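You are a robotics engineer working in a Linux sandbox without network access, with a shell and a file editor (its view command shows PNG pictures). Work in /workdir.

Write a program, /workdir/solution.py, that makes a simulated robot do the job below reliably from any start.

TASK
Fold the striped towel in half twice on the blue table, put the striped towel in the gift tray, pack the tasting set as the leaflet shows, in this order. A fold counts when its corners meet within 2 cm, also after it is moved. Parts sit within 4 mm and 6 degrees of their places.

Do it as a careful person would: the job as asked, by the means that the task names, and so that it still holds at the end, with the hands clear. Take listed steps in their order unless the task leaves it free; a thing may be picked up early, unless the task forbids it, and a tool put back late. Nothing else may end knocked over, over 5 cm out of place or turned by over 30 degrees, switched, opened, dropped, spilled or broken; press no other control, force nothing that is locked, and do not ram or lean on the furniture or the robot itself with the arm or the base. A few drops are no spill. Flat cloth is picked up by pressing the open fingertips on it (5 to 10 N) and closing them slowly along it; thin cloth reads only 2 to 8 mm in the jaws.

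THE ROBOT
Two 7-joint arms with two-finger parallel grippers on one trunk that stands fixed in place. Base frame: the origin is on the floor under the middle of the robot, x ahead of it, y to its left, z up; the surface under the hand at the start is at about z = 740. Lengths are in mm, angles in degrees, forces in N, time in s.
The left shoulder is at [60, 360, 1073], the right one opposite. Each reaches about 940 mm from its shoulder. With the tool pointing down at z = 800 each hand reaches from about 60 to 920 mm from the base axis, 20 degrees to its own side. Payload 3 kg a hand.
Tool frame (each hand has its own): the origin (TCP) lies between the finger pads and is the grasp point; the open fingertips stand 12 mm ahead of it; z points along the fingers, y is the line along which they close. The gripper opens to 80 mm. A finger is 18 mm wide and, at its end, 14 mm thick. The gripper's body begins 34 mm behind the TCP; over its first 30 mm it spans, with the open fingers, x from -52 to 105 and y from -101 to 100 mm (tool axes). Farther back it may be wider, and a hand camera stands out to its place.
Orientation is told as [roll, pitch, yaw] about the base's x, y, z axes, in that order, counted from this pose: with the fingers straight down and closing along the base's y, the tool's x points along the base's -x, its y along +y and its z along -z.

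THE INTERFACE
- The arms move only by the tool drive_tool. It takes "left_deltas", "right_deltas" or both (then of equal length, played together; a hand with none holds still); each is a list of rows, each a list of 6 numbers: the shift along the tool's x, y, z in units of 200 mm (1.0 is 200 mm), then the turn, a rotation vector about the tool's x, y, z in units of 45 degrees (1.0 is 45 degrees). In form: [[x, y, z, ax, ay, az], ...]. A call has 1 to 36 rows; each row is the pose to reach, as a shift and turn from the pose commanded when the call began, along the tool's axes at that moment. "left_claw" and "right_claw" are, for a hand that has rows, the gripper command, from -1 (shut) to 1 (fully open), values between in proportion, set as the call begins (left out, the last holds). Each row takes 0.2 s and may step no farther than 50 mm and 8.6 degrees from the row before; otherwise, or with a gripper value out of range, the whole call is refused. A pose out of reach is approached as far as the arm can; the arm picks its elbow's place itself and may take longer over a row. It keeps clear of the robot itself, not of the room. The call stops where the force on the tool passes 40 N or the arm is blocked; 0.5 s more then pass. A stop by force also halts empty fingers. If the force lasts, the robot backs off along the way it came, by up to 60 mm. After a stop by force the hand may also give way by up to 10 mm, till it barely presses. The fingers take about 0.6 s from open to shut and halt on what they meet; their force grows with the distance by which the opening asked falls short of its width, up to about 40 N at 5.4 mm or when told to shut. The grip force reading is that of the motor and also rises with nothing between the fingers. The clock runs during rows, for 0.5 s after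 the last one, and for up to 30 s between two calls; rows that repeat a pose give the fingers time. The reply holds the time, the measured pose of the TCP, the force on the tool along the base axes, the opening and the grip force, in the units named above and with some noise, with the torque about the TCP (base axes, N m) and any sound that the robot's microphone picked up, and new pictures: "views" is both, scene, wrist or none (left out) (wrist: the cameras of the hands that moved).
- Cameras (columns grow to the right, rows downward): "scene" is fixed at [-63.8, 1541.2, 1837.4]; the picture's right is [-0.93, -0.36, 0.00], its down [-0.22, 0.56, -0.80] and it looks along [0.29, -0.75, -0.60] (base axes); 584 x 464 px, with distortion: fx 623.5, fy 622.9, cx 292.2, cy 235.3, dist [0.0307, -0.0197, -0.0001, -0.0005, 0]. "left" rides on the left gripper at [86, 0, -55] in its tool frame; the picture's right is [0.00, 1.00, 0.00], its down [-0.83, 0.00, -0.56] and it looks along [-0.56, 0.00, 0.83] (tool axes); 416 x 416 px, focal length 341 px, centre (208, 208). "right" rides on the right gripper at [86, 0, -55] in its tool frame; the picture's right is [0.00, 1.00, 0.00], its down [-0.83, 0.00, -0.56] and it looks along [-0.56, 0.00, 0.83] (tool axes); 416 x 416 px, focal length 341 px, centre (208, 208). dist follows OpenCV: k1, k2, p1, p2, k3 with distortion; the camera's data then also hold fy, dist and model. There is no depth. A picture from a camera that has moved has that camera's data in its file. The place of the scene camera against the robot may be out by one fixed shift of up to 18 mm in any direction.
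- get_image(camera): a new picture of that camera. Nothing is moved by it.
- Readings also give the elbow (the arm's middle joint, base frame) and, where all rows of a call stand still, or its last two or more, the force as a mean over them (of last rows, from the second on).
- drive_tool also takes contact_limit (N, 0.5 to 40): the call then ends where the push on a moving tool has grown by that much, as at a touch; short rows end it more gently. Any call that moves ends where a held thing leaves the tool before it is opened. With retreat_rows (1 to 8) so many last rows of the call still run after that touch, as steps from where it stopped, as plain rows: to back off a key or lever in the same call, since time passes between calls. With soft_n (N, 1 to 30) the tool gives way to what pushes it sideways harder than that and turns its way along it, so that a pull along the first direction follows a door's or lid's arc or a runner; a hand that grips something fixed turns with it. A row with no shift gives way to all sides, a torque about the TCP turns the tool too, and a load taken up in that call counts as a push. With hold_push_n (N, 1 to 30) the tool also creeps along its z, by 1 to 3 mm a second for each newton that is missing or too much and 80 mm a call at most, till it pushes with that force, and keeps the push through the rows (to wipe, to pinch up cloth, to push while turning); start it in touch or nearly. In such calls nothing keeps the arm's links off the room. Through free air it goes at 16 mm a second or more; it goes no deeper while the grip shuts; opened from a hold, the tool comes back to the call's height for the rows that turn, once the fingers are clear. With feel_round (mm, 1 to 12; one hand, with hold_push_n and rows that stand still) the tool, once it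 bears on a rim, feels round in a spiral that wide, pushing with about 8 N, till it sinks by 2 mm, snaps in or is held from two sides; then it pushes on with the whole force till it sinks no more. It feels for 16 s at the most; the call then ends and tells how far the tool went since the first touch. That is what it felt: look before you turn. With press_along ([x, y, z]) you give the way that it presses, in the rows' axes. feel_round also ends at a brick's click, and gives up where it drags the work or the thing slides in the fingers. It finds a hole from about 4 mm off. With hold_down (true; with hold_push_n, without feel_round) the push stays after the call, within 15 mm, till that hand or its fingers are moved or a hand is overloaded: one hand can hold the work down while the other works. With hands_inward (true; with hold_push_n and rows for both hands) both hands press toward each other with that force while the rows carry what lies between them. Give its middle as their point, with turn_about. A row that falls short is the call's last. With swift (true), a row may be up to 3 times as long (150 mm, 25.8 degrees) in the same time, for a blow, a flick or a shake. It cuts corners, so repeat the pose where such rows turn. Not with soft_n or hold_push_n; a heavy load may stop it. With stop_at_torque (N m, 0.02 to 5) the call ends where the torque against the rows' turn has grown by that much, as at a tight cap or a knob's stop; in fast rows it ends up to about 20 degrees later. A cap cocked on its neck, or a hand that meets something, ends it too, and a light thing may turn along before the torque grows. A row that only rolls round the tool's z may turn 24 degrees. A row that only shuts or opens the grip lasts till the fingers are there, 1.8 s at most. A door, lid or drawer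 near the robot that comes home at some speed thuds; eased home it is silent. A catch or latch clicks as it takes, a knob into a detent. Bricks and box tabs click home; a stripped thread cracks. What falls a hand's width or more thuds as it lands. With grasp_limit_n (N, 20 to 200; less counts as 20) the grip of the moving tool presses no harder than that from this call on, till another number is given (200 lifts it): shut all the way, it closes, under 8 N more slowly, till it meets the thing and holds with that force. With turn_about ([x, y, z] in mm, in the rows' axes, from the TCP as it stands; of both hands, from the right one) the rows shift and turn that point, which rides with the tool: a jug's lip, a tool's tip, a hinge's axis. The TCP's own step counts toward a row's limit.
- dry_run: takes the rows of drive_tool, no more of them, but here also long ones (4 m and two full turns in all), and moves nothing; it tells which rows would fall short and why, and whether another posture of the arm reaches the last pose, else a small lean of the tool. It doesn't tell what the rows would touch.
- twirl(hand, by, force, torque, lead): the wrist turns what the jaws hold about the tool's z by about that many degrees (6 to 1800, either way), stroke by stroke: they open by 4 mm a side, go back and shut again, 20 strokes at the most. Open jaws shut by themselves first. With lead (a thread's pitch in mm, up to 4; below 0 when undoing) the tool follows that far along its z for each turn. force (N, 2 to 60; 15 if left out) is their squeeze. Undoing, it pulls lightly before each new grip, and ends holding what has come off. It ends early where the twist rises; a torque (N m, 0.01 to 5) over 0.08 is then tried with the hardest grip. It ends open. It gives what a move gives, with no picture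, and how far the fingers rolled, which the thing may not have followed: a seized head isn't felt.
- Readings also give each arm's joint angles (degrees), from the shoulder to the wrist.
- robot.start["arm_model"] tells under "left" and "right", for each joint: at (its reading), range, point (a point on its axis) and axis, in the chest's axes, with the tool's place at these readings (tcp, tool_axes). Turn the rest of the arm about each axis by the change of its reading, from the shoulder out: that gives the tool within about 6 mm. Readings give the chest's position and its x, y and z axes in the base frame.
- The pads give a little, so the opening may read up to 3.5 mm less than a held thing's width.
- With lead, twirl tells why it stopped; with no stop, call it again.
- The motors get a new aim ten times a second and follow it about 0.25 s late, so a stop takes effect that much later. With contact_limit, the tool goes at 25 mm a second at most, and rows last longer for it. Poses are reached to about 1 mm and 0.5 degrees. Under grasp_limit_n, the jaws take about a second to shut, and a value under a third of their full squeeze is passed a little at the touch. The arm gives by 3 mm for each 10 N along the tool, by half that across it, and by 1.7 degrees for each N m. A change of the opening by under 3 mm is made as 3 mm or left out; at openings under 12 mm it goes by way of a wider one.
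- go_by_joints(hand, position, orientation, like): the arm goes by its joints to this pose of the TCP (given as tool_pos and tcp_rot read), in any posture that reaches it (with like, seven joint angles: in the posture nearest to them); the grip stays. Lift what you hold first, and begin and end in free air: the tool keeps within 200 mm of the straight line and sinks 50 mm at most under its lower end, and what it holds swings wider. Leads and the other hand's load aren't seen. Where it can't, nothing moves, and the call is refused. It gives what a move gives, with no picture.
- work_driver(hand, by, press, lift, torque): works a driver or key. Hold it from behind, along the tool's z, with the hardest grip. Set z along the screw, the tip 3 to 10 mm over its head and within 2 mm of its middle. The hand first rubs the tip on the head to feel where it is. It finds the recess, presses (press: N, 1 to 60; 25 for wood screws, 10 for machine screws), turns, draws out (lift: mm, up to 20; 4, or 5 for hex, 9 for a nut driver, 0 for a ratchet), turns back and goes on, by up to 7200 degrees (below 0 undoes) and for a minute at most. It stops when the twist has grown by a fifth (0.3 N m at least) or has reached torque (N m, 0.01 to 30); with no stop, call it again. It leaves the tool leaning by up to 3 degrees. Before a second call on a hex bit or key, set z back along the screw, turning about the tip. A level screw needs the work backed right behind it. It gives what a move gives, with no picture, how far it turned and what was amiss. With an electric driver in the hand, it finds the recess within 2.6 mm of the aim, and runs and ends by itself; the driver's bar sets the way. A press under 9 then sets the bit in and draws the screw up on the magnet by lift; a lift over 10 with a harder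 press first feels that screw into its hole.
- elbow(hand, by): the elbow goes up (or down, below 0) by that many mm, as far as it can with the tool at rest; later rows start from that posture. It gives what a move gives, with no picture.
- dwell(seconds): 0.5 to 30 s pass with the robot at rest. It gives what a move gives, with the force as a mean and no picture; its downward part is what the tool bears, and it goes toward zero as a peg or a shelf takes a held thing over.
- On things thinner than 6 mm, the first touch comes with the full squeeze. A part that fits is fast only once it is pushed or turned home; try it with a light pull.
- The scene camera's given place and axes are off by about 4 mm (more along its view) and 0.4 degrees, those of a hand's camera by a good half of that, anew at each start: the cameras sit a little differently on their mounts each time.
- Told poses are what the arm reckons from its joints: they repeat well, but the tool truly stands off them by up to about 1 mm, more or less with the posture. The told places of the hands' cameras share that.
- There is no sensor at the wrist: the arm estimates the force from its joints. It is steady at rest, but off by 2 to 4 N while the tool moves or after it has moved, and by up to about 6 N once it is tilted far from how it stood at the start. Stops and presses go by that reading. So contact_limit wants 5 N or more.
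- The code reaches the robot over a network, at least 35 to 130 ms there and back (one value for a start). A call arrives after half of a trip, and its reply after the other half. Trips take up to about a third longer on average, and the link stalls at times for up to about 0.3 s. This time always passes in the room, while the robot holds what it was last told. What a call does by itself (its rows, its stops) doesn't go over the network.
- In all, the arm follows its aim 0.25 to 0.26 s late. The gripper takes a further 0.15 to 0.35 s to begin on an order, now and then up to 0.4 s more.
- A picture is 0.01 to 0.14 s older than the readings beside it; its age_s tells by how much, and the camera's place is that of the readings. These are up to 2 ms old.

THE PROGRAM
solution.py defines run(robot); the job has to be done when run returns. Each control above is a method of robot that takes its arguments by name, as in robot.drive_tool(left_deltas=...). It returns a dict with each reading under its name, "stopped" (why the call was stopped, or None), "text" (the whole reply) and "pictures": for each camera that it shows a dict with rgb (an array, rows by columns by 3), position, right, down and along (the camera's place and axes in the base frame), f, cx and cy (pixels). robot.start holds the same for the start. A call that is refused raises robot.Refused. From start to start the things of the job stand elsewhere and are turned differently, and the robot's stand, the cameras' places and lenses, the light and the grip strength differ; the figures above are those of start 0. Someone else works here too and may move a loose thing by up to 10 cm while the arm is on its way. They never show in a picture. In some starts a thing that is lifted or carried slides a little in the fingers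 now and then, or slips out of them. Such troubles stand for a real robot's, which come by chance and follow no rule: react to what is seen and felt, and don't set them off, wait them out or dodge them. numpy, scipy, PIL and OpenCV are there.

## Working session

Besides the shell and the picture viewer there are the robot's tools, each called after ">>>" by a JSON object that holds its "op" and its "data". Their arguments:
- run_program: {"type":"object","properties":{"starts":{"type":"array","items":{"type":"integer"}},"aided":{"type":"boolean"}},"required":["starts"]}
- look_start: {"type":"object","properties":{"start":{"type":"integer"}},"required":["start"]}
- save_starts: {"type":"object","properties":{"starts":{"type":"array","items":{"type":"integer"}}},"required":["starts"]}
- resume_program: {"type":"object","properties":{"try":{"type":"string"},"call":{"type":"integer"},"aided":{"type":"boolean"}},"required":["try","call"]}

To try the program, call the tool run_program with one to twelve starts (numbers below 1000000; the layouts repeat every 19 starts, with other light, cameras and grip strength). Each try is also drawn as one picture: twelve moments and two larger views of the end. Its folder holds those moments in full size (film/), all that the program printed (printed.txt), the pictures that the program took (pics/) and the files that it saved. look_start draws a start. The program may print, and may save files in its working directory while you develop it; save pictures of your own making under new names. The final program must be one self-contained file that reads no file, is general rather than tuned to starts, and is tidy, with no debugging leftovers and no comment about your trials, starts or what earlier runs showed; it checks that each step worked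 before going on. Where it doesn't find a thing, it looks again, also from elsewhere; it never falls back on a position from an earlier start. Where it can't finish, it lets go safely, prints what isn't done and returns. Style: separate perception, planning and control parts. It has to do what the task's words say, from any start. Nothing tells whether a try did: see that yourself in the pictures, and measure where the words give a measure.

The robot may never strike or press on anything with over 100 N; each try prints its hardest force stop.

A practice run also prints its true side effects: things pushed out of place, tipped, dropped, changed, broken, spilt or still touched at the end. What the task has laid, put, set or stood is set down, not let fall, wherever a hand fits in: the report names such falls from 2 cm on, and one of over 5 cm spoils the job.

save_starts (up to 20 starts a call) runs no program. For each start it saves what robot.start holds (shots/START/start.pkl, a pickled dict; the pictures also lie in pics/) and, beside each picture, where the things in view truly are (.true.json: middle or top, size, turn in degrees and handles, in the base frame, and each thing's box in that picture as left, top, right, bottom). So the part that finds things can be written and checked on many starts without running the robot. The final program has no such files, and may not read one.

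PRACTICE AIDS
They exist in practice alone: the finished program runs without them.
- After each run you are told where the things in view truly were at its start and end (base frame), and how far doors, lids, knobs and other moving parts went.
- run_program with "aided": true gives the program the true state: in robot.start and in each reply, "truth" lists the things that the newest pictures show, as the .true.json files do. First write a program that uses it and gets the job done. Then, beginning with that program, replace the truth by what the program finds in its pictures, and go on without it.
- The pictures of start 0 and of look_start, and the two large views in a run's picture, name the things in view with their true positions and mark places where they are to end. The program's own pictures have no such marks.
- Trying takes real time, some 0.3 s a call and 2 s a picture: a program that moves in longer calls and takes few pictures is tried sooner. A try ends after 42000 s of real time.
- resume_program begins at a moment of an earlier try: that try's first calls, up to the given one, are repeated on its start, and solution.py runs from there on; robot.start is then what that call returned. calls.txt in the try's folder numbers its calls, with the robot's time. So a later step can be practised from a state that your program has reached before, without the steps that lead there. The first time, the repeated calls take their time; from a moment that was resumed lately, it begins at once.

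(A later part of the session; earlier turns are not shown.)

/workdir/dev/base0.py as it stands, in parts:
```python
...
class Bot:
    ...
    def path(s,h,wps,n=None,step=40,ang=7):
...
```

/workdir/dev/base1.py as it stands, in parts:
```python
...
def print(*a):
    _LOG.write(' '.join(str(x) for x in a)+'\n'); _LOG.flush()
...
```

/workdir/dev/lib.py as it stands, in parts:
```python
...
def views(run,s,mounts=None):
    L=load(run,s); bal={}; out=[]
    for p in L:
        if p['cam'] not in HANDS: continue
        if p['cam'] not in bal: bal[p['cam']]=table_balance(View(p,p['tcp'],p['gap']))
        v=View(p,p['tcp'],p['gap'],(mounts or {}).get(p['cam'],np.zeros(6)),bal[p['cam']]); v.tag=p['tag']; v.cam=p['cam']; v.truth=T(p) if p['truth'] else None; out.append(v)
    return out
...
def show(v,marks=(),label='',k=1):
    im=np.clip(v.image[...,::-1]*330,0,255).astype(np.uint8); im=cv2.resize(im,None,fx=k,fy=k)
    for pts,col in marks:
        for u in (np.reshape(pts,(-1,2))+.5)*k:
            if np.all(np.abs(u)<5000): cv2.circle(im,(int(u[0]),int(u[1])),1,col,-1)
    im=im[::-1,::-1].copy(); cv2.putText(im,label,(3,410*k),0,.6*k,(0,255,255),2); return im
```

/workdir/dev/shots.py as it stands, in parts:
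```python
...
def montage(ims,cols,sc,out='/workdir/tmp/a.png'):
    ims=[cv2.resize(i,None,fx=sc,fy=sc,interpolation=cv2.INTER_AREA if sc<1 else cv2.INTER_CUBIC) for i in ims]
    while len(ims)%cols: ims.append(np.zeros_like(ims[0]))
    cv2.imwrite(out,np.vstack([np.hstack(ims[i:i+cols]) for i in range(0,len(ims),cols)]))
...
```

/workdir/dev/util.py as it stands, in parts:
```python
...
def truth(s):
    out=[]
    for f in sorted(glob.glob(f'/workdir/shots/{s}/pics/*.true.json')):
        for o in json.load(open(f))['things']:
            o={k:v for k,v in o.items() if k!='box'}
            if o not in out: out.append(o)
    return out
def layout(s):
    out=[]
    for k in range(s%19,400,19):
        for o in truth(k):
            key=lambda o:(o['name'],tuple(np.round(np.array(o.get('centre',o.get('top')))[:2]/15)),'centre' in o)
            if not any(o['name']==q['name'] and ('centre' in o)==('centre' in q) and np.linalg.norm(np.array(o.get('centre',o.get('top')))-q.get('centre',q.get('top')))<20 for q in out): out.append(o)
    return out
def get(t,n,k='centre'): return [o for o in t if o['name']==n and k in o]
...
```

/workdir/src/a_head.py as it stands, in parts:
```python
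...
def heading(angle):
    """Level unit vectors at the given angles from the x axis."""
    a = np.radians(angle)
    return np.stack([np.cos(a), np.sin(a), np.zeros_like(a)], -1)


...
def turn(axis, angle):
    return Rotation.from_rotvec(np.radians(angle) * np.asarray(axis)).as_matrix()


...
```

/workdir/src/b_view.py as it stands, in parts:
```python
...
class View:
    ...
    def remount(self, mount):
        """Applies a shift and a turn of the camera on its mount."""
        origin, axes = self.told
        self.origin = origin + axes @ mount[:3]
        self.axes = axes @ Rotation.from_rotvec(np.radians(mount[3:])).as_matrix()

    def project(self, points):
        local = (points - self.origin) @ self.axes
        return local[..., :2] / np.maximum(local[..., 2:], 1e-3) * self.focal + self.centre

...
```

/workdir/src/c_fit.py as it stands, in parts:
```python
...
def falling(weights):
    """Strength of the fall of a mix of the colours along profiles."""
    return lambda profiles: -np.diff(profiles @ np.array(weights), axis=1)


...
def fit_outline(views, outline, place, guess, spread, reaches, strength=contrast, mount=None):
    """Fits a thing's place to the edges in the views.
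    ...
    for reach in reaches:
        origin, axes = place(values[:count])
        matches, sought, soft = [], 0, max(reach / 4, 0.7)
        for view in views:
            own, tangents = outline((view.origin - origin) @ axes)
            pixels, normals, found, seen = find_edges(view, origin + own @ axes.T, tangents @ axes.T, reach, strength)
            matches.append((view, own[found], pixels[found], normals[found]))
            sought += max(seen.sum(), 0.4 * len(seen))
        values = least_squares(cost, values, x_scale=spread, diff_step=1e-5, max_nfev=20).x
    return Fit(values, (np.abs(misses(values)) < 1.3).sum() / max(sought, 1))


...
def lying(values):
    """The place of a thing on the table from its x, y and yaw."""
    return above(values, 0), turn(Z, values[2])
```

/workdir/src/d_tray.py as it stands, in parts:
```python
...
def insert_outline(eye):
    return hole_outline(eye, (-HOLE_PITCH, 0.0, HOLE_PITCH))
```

```bash
cd /workdir; cat dev/e16.py; cat dev/shots.py dev/util.py; head -c 1200 dev/col.py; cat dev/keys_gen.py
```

```text
SH={'left':np.array([60,360.]),'right':np.array([60,-360.])}
def dirn(a): return np.array([np.cos(np.radians(a)),np.sin(np.radians(a)),0])
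def dry(b,h,poses):
    p,R=b.pose(h)
    t=b.r.dry_run(**{h+'_deltas':[list(map(float,np.r_[R.T@(q-p)/200,Rot.from_matrix(R.T@Q).as_rotvec()/(np.pi/4)])) for q,Q in poses]})['text']
    return 'every row is in reach' in t
def txt(b,tag,h='right'):
    L=[l for l in b.last['text'].split('\n') if not l.startswith(('left_','right_','time','chest'))]
    print(' ',tag,'z %.1f'%(b.pose(h)[0][2]-740),b.pose(h)[0][:2],'F',b.last[h+'_wrist_force'],'gap',b.gap(h),'|',' '.join(L)[:330])
PARK={'left':([430,420,1000],rpy(0,0,0)),'right':([430,-380,1000],rpy(0,0,0))}
def near(b,c):
    L=[o for o in things(b.truth) if 'centre' in o and 'size' in o and o['size'][0]<60]
    return min(L,key=lambda o:np.linalg.norm(np.array(o['centre'][:2])-c[:2])+ (0 if o['name']==b.cur else 500)) if L else None
def grab(b,h,c,z,cands,W,tag,top):
    for yaw,pit in cands:
        R=rpy(0,pit,yaw); g=np.r_[c[:2],740+z]; hv=np.r_[c[:2],740+top]-R[:,2]*80
        if dry(b,h,[(hv+Z*40,R),(hv,R),(g,R)]): break
    else: print('NO GRASP'); return None
    b.go(**{h:[(np.r_[b.pose(h)[0][:2],max(b.pose(h)[0][2],900)],b.pose(h)[1]),(np.r_[hv[:2],900],R),(hv,R)]},claw={h:W},tag=tag+'_hover')
    b.go(**{h:(g,R)},step=25); b.still([h],claw={h:0},grasp_limit_n=20)
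    b.go(**{h:b.rel(h,Z*90)},step=30,tag=tag+'_held'); print(tag,h,(yaw,pit),'gap',b.gap(h),near(b,c))
    return R
def run(robot):
    b=Bot(robot); s=startno(robot); b.E=E=EDGE[s%19]
    off={0:0,16:0,10:1,9:1,5:2,8:2,7:3,11:0,2:3,13:0,18:4,12:1.5}[s]; print('start',s,off)
    survey(b); T=things(b.shots[0]['truth']); tray=find(T,'gift tray')[0]; tc=np.array(towel(b)['centre'])
    u=dirn(tray['yaw']); v=dirn(tray['yaw']+90); holes=[np.r_[tray['centre'][:2],760]+v*125+u*k*65 for k in(-1,0,1)]
    byname=lambda n:[np.array(o['centre']) for o in find(T,n)]
    cad=byname('tea caddy'); lids=byname('caddy lid')
    b.go(left=PARK['left'])
    bear=np.degrees(np.arctan2(*(holes[1][:2]-SH['right'])[::-1])); y0=(tray['yaw']-bear+70)%180-70+bear
    for k,(yaw,d) in enumerate(((y0,230),(y0+90 if y0-bear<20 else y0-90,230),(y0+180 if y0-bear<10 else y0-170 if y0-bear>60 else y0+130,300))):
        P=lookat(holes[1],d,yaw,15); ok=dry(b,'right',[P]); print('cal',round(yaw),ok)
        if ok: b.go(right=P,tag='cal')
    jobs=[('cup','tasting cup',byname('tasting cup')[0],42,50,1,5),('cadA','tea caddy',cad[0],52,64,0,5),('cadB','tea caddy',cad[1],52,64,2,5),
      ('lidA','caddy lid',lids[0],15,18,0,53),('lidB','caddy lid',lids[1],15,18,2,53),('inf','cup infuser',byname('cup infuser')[0],45,40,1,18),('clid','cup lid',byname('cup lid')[0],23,25,1,52)]
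    left=[j[2] for j in jobs]
    for n,(tag,name,c,z,top,hi,zb) in enumerate(jobs):
        b.cur=name; others=left[n+1:]; hole=holes[hi]; W=40 if tag=='clid' else 70
        def cands(h,c):
            d=c[:2]-SH[h]; be=np.degrees(np.arctan2(d[1],d[0])); out=[]
            for pit in(0,-12,12,-20,20):
                for dy in(0,20,-20,45,-45,70,-70,90):
                    y=be+dy; n_=dirn(y+90)
                    if all(min(np.linalg.norm((c+n_*sg*44-o)[:2]) for sg in(1,-1))>40 for o in others): out.append((round(y),pit))
            return out
        pc=[(round(y),p) for p in(0,-12,12,-20,20) for y in(y0,y0+180 if y0-bear<20 else y0-180)]
        for py,pp in pc:
            if dry(b,'right',[(hole+Z*130,rpy(0,pp,py)),(np.r_[hole[:2],740+zb+z],rpy(0,pp,py))]): break
        else: print('NO PLACE'); return
        z0=0
        if np.linalg.norm(c[:2]-SH['right'])>740:
            R=grab(b,'left',c,z,cands('left',c)[:14],W,tag+'L',top)
            if R is None: continue
            st=np.array([tc[0]-20,tc[1]+20,742.]); pit=Rot.from_matrix(R@R0).as_euler('xyz',degrees=True)[1]; R=rpy(0,pit,-35)
            b.go(left=[(st+Z*(z+90),R),(st+Z*(z+8),R)]); b.go(left=(st+Z*(z-4),R),step=6,contact_limit=6); txt(b,'set','left')
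            b.still(['left'],claw={'left':W}); b.go(left=[b.rel('left',Z*80)],step=30,tag=tag+'_staged'); o=near(b,st); c=np.array(o['centre']); z0=o['foot_top_z'][0]-740; print('staged',o)
            b.go(left=[b.rel('left',Z*60),PARK['left']])
        R=grab(b,'right',c,z+z0,[(y,pp) for y,p in cands('right',c) if p==0],W,tag+'R',top)
        if R is None: continue
        R=rpy(0,pp,py); a=hole+dirn(s*40+n*100)*off; A=lambda zz:(np.r_[a[:2],740+zz+z],R)
        b.go(right=[(np.r_[b.pose('right')[0][:2],900],b.pose('right')[1]),(np.r_[(a-R[:,0]*55)[:2],900],R)],tag=tag+'_aim')
        ze={'cup':20,'cadA':20,'cadB':20,'lidA':69,'lidB':69,'inf':55,'clid':60}[tag]
        b.go(right=[A(max(ze+30,80)),A(ze+6)],step=25,tag=tag+'_over'); print(' over',near(b,a)['centre'],a.round(1),(py,pp))
        b.go(right=A(zb-8),step=5,contact_limit=6); txt(b,'touch (%d)'%(zb+z))
        pa=[float(x) for x in R.T@-Z]
        b.still(['right'],3,hold_push_n=20 if 'lid' in tag and tag!='clid' else 9,**(dict(feel_round=5,press_along=pa) if b.pose('right')[0][2]-740>zb+z+5 or tag[:3]=='lid' else {})); txt(b,'feel')
        b.still(['right'],claw={'right':30 if tag=='clid' else 66}); b.go(right=b.rel('right',Z*90),step=25,tag=tag+'_done'); o=near(b,hole); print(' DONE',o['centre'],o['tilt'],o['foot_top_z'],hole.round(1))
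        if tag[:3]=='lid':
            b.go(right=(np.r_[hole[:2],740+95],R),claw={'right':20},step=25); b.go(right=(np.r_[hole[:2],740+70],R),step=5,contact_limit=6); txt(b,'top')
            b.still(['right'],12,hold_push_n=30); txt(b,'press')
            b.go(right=b.rel('right',Z*70),claw={'right':66},step=25,tag=tag+'_pressed'); o=near(b,hole); print(' PRESSED',o['centre'],o['tilt'],o['foot_top_z'])
        b.go(right=[b.rel('right',Z*40),PARK['right']])
    b.go(right=lookat(holes[1]+Z*30,250,y0+90 if y0-bear<20 else y0-90,-15),tag='end')
import pickle,glob,cv2,numpy as np,sys
def load(run,s): 
    L=pickle.load(open(f'/workdir/runs/{run}_start{s}/shots.pkl','rb'))
    for p in L: p['rgb']=cv2.imdecode(p['png'],1)
    return L
def montage(ims,cols,sc,out='/workdir/tmp/a.png'):
    ims=[cv2.resize(i,None,fx=sc,fy=sc,interpolation=cv2.INTER_AREA if sc<1 else cv2.INTER_CUBIC) for i in ims]
    while len(ims)%cols: ims.append(np.zeros_like(ims[0]))
    cv2.imwrite(out,np.vstack([np.hstack(ims[i:i+cols]) for i in range(0,len(ims),cols)]))
def disp(p,label=''):
    im=p['rgb'][::-1,::-1,::-1].copy(); g=np.clip(110/max(im.mean(),1),1,2.0); im=np.clip(im*g,0,255).astype(np.uint8)
    cv2.putText(im,label,(3,408),0,0.7,(0,255,255),2); return im
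if __name__=='__main__':
    run,starts,tags,cams,cols,sc=sys.argv[1:7]; ims=[]
    for s in starts.split(','):
        for p in load(run,s):
            if p['tag'] in tags.split(',') and p['cam'][0] in cams: ims.append(disp(p,f"{s} {p['tag']} {p['cam'][0]}"))
    montage(ims,int(cols),float(sc)); print(len(ims))
import pickle,json,numpy as np,cv2,glob
def truth(s):
    out=[]
    for f in sorted(glob.glob(f'/workdir/shots/{s}/pics/*.true.json')):
        for o in json.load(open(f))['things']:
            o={k:v for k,v in o.items() if k!='box'}
            if o not in out: out.append(o)
    return out
def layout(s):
    out=[]
    for k in range(s%19,400,19):
        for o in truth(k):
            key=lambda o:(o['name'],tuple(np.round(np.array(o.get('centre',o.get('top')))[:2]/15)),'centre' in o)
            if not any(o['name']==q['name'] and ('centre' in o)==('centre' in q) and np.linalg.norm(np.array(o.get('centre',o.get('top')))-q.get('centre',q.get('top')))<20 for q in out): out.append(o)
    return out
def get(t,n,k='centre'): return [o for o in t if o['name']==n and k in o]
def start(s): return pickle.load(open(f'/workdir/shots/{s}/start.pkl','rb'))
def top(p,z,x0=-200,x1=1000,y0=-700,y1=700,sc=.5):
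    xs=np.arange(x1,x0,-1/sc); ys=np.arange(y1,y0,-1/sc)
    X,Y=np.meshgrid(xs,ys,indexing='ij'); P=np.stack([X,Y,np.full_like(X,z)],-1)-p['position']
    d=P@np.array(p['along']); u=P@np.array(p['right'])/d*p['f']+p['cx']; v=P@np.array(p['down'])/d*p['f']+p['cy']
    u[d<=0]=-5
    return cv2.remap(p['rgb'],u.astype('f4'),v.astype('f4'),1)[...,::-1].copy()
import sys,glob,re; sys.path.insert(0,'dev')
from util import *; from shots import *
def T(p): return p['truth'] if isinstance(p['truth'],list) else p['truth']['things']
def proj(p,P):
    P=np.array(P,float)-p['position']; d=P@np.array(p['along'])
    return np.stack([P@np.array(p['right'])/d*p['f']+p['cx']-.5,P@np.array(p['down'])/d*p['f']+p['cy']-.5],-1)
def allruns():
    seen={}
    for f in sorted(glob.glob('/workdir/runs/0*/shots.pkl')):
        r,s=re.search(r'(\d+)_start(\d+)',f).groups()
        if int(r)>=16: seen[int(s)]=r
    return seen
if __name__=='__main__':
    np.set_printoptions(precision=2,suppress=True,linewidth=200)
    for s,r in allruns().items():
        out=[]
        for p in [p for p in load(r,s) if p['tag']=='survey']:
            im=cv2.blur(p['rgb'],(3,3)).astype(float); c=get(T(p),'striped towel')[0]['centre']
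            G=np.stack(np.meshgrid(np.arange(420,700,10.),np.arange(200,420,10.)*(1 if p['cam']=='left' else -1),[740.]),-1).reshape(-1,3)
            uv=proj(p,G).round().astype(int).clip(0,415); v=im[uv[:,1],uv[:,0]]; v=v[v[:,2]>v[:,0]*1.15]; tab=np.median(v,0)
            G=np.array(c)+np.stack(np.meshgrid(np.arange(-120,120,10.),np.arange(KEYS= {3: (515.1, 156.4, 467.5, -305.4), 84: (487.6, 249.3, 511.6, -203.1), 8: (580.1, 316.7, 589.0, -182.2), 5: (608.3, 239.5, 629.8, -272.2), 17: (482.3, 50.9, 473.6, -410.7), 76: (517.3, 155.7, 494.0, -215.7), 27: (612.8, 197.3, 534.6, -169.6), 46: (466.1, 217.5, 619.8, -241.3), 95: (514.5, 186.3, 498.1, -229.9), 9: (526.1, 245.8, 502.0, -157.4), 2: (643.4, 265.2, 558.0, -167.8), 57: (528.5, 224.3, 522.6, -267.1), 11: (573.6, 364.8, 490.1, -173.3), 13: (424.2, 569.0, 545.7, -387.3), 6: (559.6, 104.1, 468.2, -336.0), 14: (534.3, 176.6, 512.3, -361.1), 19: (552.1, 285.9, 615.4, -292.4), 65: (612.8, 293.8, 506.8, -241.3), 103: (500.3, 260.3, 584.4, -233.3), 7: (524.2, 215.5, 598.2, -240.1), 0: (571.2, 301.8, 629.1, -217.3), 10: (549.6, 288.4, 540.4, -273.9), 18: (550.5, 275.0, 646.4, -169.8), 15: (483.7, -39.6, 491.3, -467.5), 12: (612.5, 193.6, 599.2, -347.5), 16: (586.6, 189.5, 431.8, -296.7), 114: (593.7, 249.0, 530.9, -196.9), 4: (537.8, 140.2, 593.5, -284.6), 38: (553.1, 179.7, 512.6, -219.9), 1: (636.0, 110.0, 563.8, -391.7)}
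def startno(robot):
    p=np.array(robot.start['left_tool_pos'][:2]+robot.start['right_tool_pos'][:2]); return min(KEYS,key=lambda k:np.linalg.norm(p-KEYS[k]))
EDGE=[250,250,350,300,350,250,350,300,300,300,350,250,300,400,250,250,250,350,400]
```

View /workdir/start0/pics/000_scene.png

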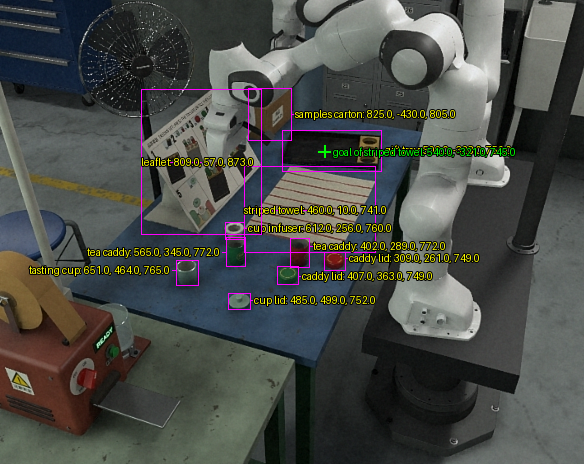

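```bash
cd /workdir; python dev/shots.py 020 0,16,10,9,5,8 survey lr 4 0.9; cp tmp/a.png tmp/b.png; python dev/shots.py 020 0,16,10,9 cal lr 6 0.65; cat dev/map.py | head -30; ls tmp | head -50
```

```text
12
12
import sys; sys.path.insert(0,'dev')
from util import *
def draw(s,sc=.3):
    im=np.full((int(1000*sc),int(1400*sc),3),255,np.uint8); L=layout(s)
    P=lambda p:(int((700-p[1])*sc),int((1130-p[0])*sc))
    def rect(c,sz,yaw,col,th=1):
        a=np.radians(yaw); u=np.array([np.cos(a),np.sin(a)]); v=np.array([-u[1],u[0]])
        cv2.polylines(im,[np.array([P(np.array(c[:2])+i*u*sz[0]/2+j*v*sz[1]/2) for i,j in((1,1),(1,-1),(-1,-1),(-1,1))])],True,col,th,16)
    for o in L:
        c=o.get('centre',o.get('top'))
        if o['name']=='striped towel': rect(c,(297,395),0,(0,0,220))
        elif 'size' in o and o['size'][0]<60: cv2.circle(im,P(c),int(27*sc),(0,120,0) if o['size'][2]>30 else (0,200,200),-1)
        elif 'size' in o: rect(c,o['size'],o['yaw'],{'blue table':(200,0,0),'gift tray':(0,0,0)}.get(o['name'],(0,120,200)))
    for y in (360,-360):
        cv2.circle(im,P((60,y)),int(802*sc),(180,180,180),1); cv2.circle(im,P((60,y)),int(280*sc),(180,180,180),1)
    cv2.putText(im,str(s),(5,20),0,.7,(0,0,0),2)
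    return im
if __name__=='__main__':
    ims=[draw(s) for s in range(19)]; ims.append(ims[0]*0)
    cv2.imwrite('tmp/a.png',np.vstack([np.hstack(ims[i:i+4]) for i in range(0,20,4)]))
a.png
b.png
l.py
lay.py
log.txt
scenes0.png
scenes12.png
scenes18.png
scenes6.png
```

View /workdir/tmp/b.png

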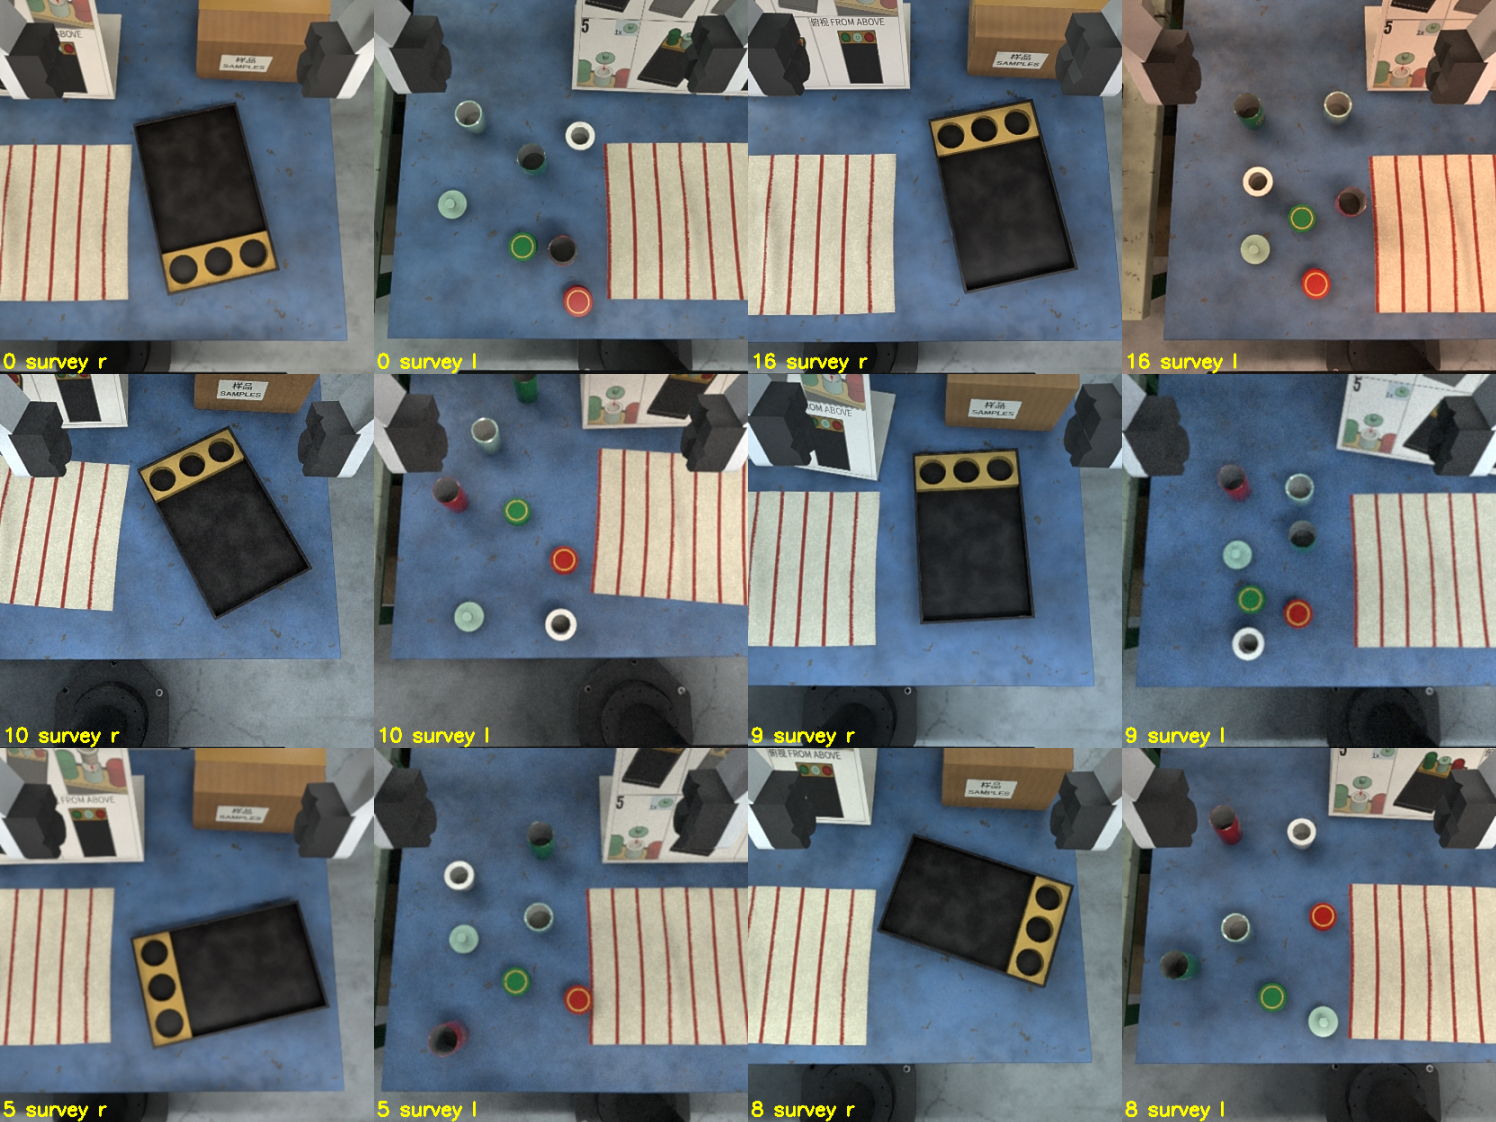

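View /workdir/tmp/a.png

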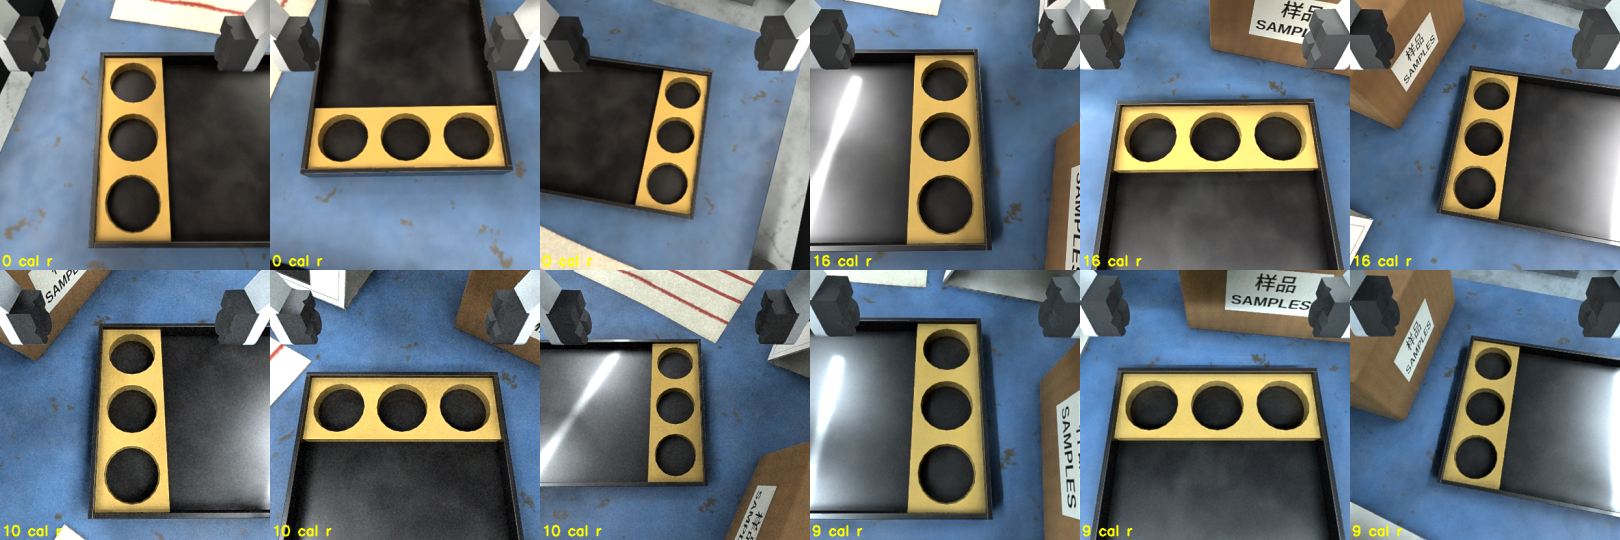

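```bash
cd /workdir; python - <<'E'
import re
s=open('src/c_fit.py').read()
s=s.replace("values = least_squares(cost, values, x_scale=spread, diff_step=1e-5, max_nfev=20).x","values = least_squares(cost, values, method=\"lm\").x")
open('src/c_fit.py','w').write(s)
E
cat > dev/t2.py <<'E'
exec(open('/workdir/dev/lib.py').read())
S=(0,16,10,9,5,8,7,11,2,18,12); V={s:[v for v in views('020',s) if v.tag=='cal'] for s in S}
def cal(s):
    t=get(layout(s),'gift tray')[0]; c=np.array(t['centre'])+heading(t['yaw']+90)*125; g=np.r_[c[:2],t['yaw']+90]
    for v in V[s]: v.remount(np.zeros(6))
    f=fit_outline(V[s],insert_outline,lying,g,[50,50,20],(10,5,3,2),falling(GOLD),np.zeros(6))
    e=f.values[:3]-g; e[:2]=e[:2]@turn(Z,g[2])[:2,:2]
    return f,e
if __name__=='__main__':
  for HOLE_RADIUS,HOLE_PITCH,INSERT_TOP in [(26.5,65,20),(26,65,20),(26.5,66,20),(26,66,20),(26.25,65.5,20),(26.5,65.5,19),(26.5,65.5,21),(26.5,64,20),(26,64,20)]:
    R=[cal(s) for s in S]; print(HOLE_RADIUS,HOLE_PITCH,INSERT_TOP,np.mean([f.support for f,e in R]).round(3),np.mean([f.values[3:] for f,e in R],0),np.std([f.values[3:] for f,e in R],0),np.mean([e for f,e in R],0),np.std([e for f,e in R],0))
  HOLE_RADIUS,HOLE_PITCH,INSERT_TOP=26.5,65,20
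  ims=[]
  for s in (0,16):
    f,e=cal(s); o,a=lying(f.values)
    for v in V[s]:
        p,t=insert_outline((v.origin-o)@a); ims.append(show(v,[(v.project(o+p@a.T),(0,0,255))],k=2)[120:760,:])
  montage(ims,3,.75)
E
time python dev/t2.py; python - <<'E'
import sys; sys.path.insert(0,'/workdir/dev')
from util import *
print(truth(0))
E
```

```text
26.5 65 20 0.909 [-0.43  0.02  2.52 -0.04 -0.04  0.  ] [0.9  1.19 2.33 0.08 0.06 0.01] [0.94 0.93 0.11] [0.62 0.95 0.29]
26 65 20 0.926 [-0.45  0.71  4.03  0.06 -0.03  0.  ] [0.99 1.16 2.95 0.08 0.05 0.01] [0.93 0.87 0.22] [0.61 1.   0.23]
26.5 66 20 0.875 [-0.49 -0.02  0.62  0.   -0.04  0.  ] [1.02 1.04 2.81 0.06 0.05 0.01] [0.98 0.86 0.33] [0.6  1.03 0.52]
26 66 20 0.853 [-0.71  0.57  2.12  0.06 -0.04  0.  ] [1.04 0.98 2.54 0.06 0.07 0.01] [0.93 1.14 0.21] [0.93 1.24 0.34]
26.25 65.5 20 0.906 [-0.66  0.27  2.33  0.03 -0.04  0.  ] [1.09 0.97 2.89 0.05 0.05 0.01] [0.81 1.17 0.23] [0.9  1.26 0.25]
26.5 65.5 19 0.906 [-0.43 -0.11  1.56 -0.05 -0.04 -0.  ] [0.91 1.19 2.41 0.08 0.05 0.01] [0.96 0.95 0.17] [0.62 1.   0.21]
26.5 65.5 21 0.908 [-0.61  0.24  1.65  0.   -0.05  0.  ] [1.02 0.92 2.79 0.05 0.05 0.01] [0.77 1.22 0.15] [0.92 1.26 0.19]
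26.5 64 20 0.734 [-0.39  0.2   2.85 -0.02 -0.03 -0.  ] [0.86 1.07 1.15 0.07 0.05 0.01] [ 1.    1.16 -0.16] [0.62 0.94 0.44]
26 64 20 0.883 [-0.52  0.28  5.27  0.03 -0.03  0.01] [0.81 1.19 2.28 0.07 0.05 0.01] [0.95 0.92 0.15] [0.64 0.95 0.18]
[{'name': 'striped towel', 'centre': [460.0, 10.0, 741.0], 'corners': [[311.0, 206.0, 741.0], [313.0, -188.0, 742.0], [610.0, -187.0, 741.0], [608.0, 208.0, 741.0]], 'top_z': 749.0, 'own_corners': [[311.0, 206.0, 741.0], [313.0, -188.0, 742.0], [610.0, -187.0, 741.0], [608.0, 208.0, 741.0]], 'lies_open': 0.98}, {'name': 'blue table', 'top': [590.0, 10.0, 740.0], 'size': [1180.0, 680.0], 'yaw': -90.0}, {'name': 'gift tray', 'top': [540.0, -321.0, 745.0], 'size': [198.0, 252.0], 'yaw': 102.0}, {'name': 'gift tray', 'centre': [506.0, -328.0, 752.0], 'size': [208.0, 330.0, 24.0], 'yaw': 102.0, 'tilt': 0, 'foot_top_z': [740.0, 764.0]}, {'name': 'tea caddy', 'centre': [565.0, 345.0, 772.0], 'size': [50.0, 50.0, 64.0], 'yaw': -120.0, 'tilt': 0, 'foot_top_z': [740.0, 804.0]}, {'name': 'tea caddy', 'centre': [402.0, 289.0, 772.0], 'size': [50.0, 50.0, 64.0], 'yaw': -98.0, 'tilt': 0, 'foot_top_z': [740.0, 804.0]}, {'name': 'tasting cup', 'centre': [651.0, 464.0, 765.0], 'size': [51.0, 51.0, 50.0], 'yaw': -124.0, 'tilt': 0, 'foot_top_z': [740.0, 790.0]}, {'name': 'cup infuser', 'centre': [612.0, 256.0, 760.0], 'size': [54.0, 54.0, 40.0], 'yaw': 102.0, 'tilt': 0, 'foot_top_z': [740.0, 780.0]}, {'name': 'cup lid', 'centre': [485.0, 499.0, 752.0], 'size': [54.0, 54.0, 25.0], 'yaw': 132.0, 'tilt': 0, 'foot_top_z': [740.0, 765.0]}, {'name': 'caddy lid', 'centre': [407.0, 363.0, 749.0], 'size': [54.0, 54.0, 18.0], 'yaw': -93.0, 'tilt': 0, 'foot_top_z': [740.0, 758.0]}, {'name': 'caddy lid', 'centre': [309.0, 261.0, 749.0], 'size': [54.0, 54.0, 18.0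], 'yaw': -114.0, 'tilt': 0, 'foot_top_z': [740.0, 758.0]}, {'name': 'samples carton', 'centre': [825.0, -430.0, 805.0], 'size': [220.0, 160.0, 130.0], 'yaw': -93.0, 'tilt': 0, 'foot_top_z': [740.0, 870.0]}, {'name': 'leaflet', 'centre': [809.0, 57.0, 873.0], 'size': [420.0, 193.0, 265.0], 'yaw': -92.0, 'tilt': 0, 'foot_top_z': [740.0, 1005.0]}]
real	0m14.812s
user	0m14.475s
sys	0m0.444s
```

View /workdir/tmp/a.png

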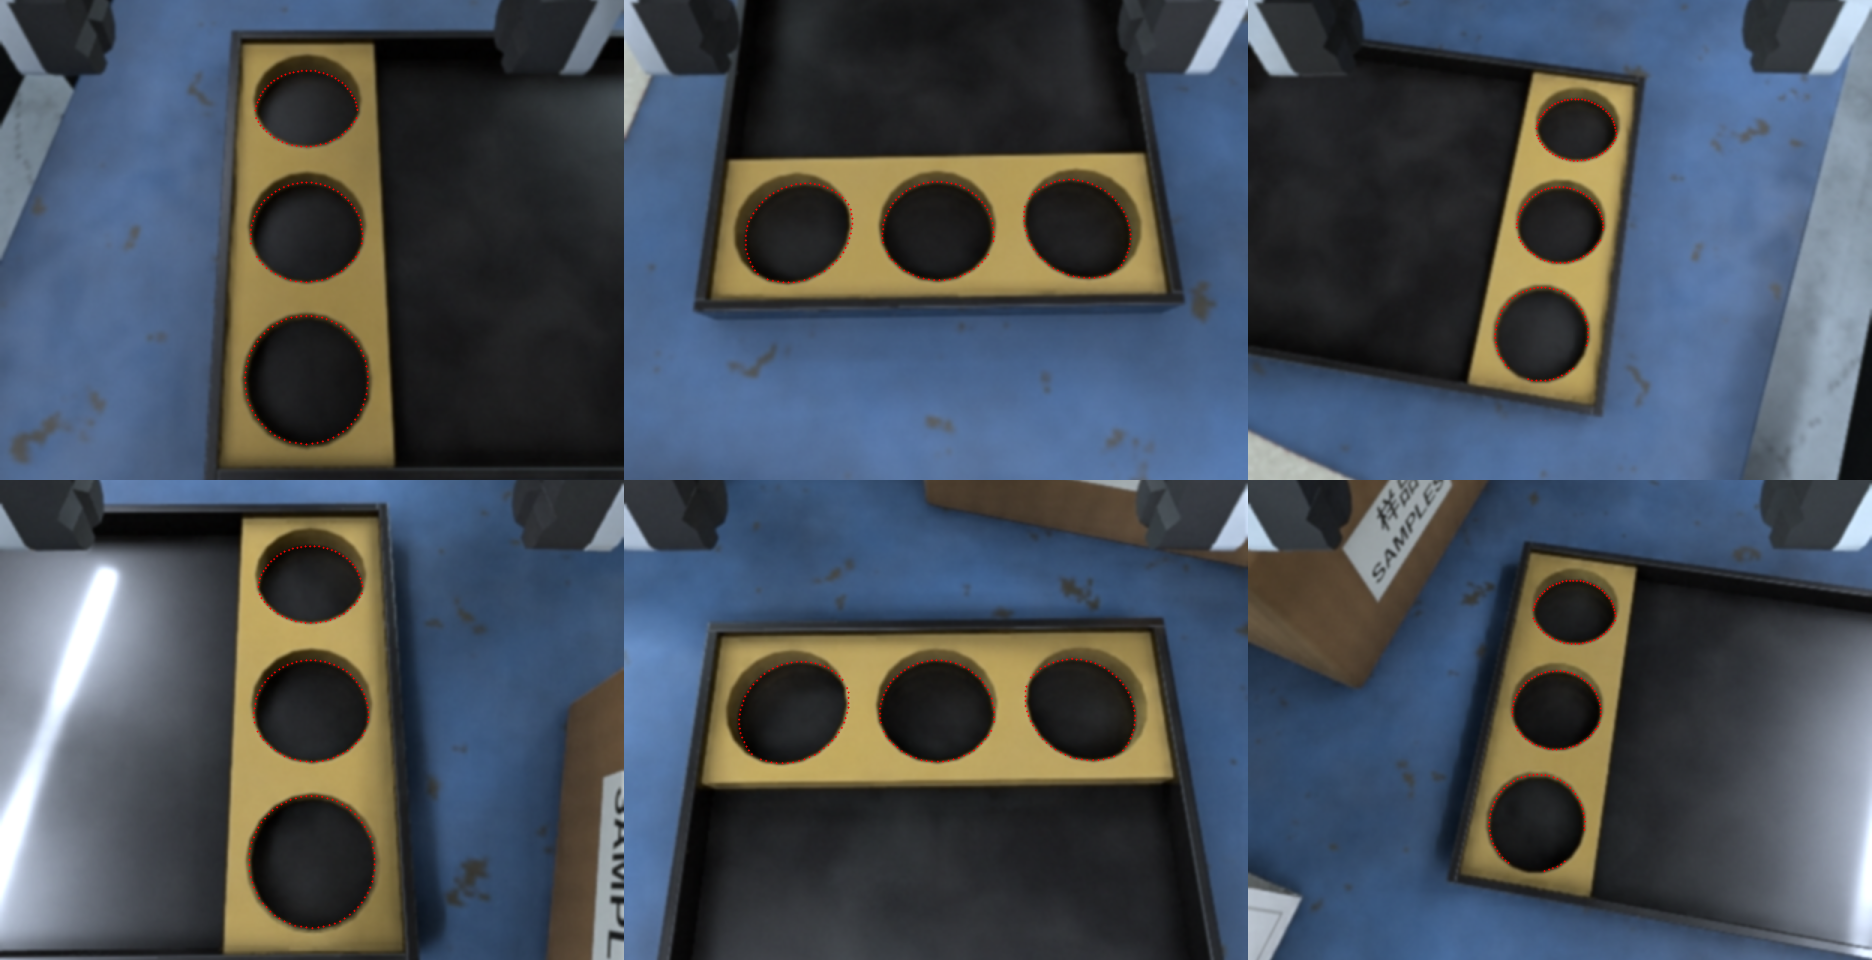

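```bash
cd /workdir; python dev/shots.py 020 16,8 cup_aim,cup_over,cadA_aim,cadB_aim,lidA_aim,lidA_over,inf_aim,clid_aim r 4 1.1
```

```text
16
```

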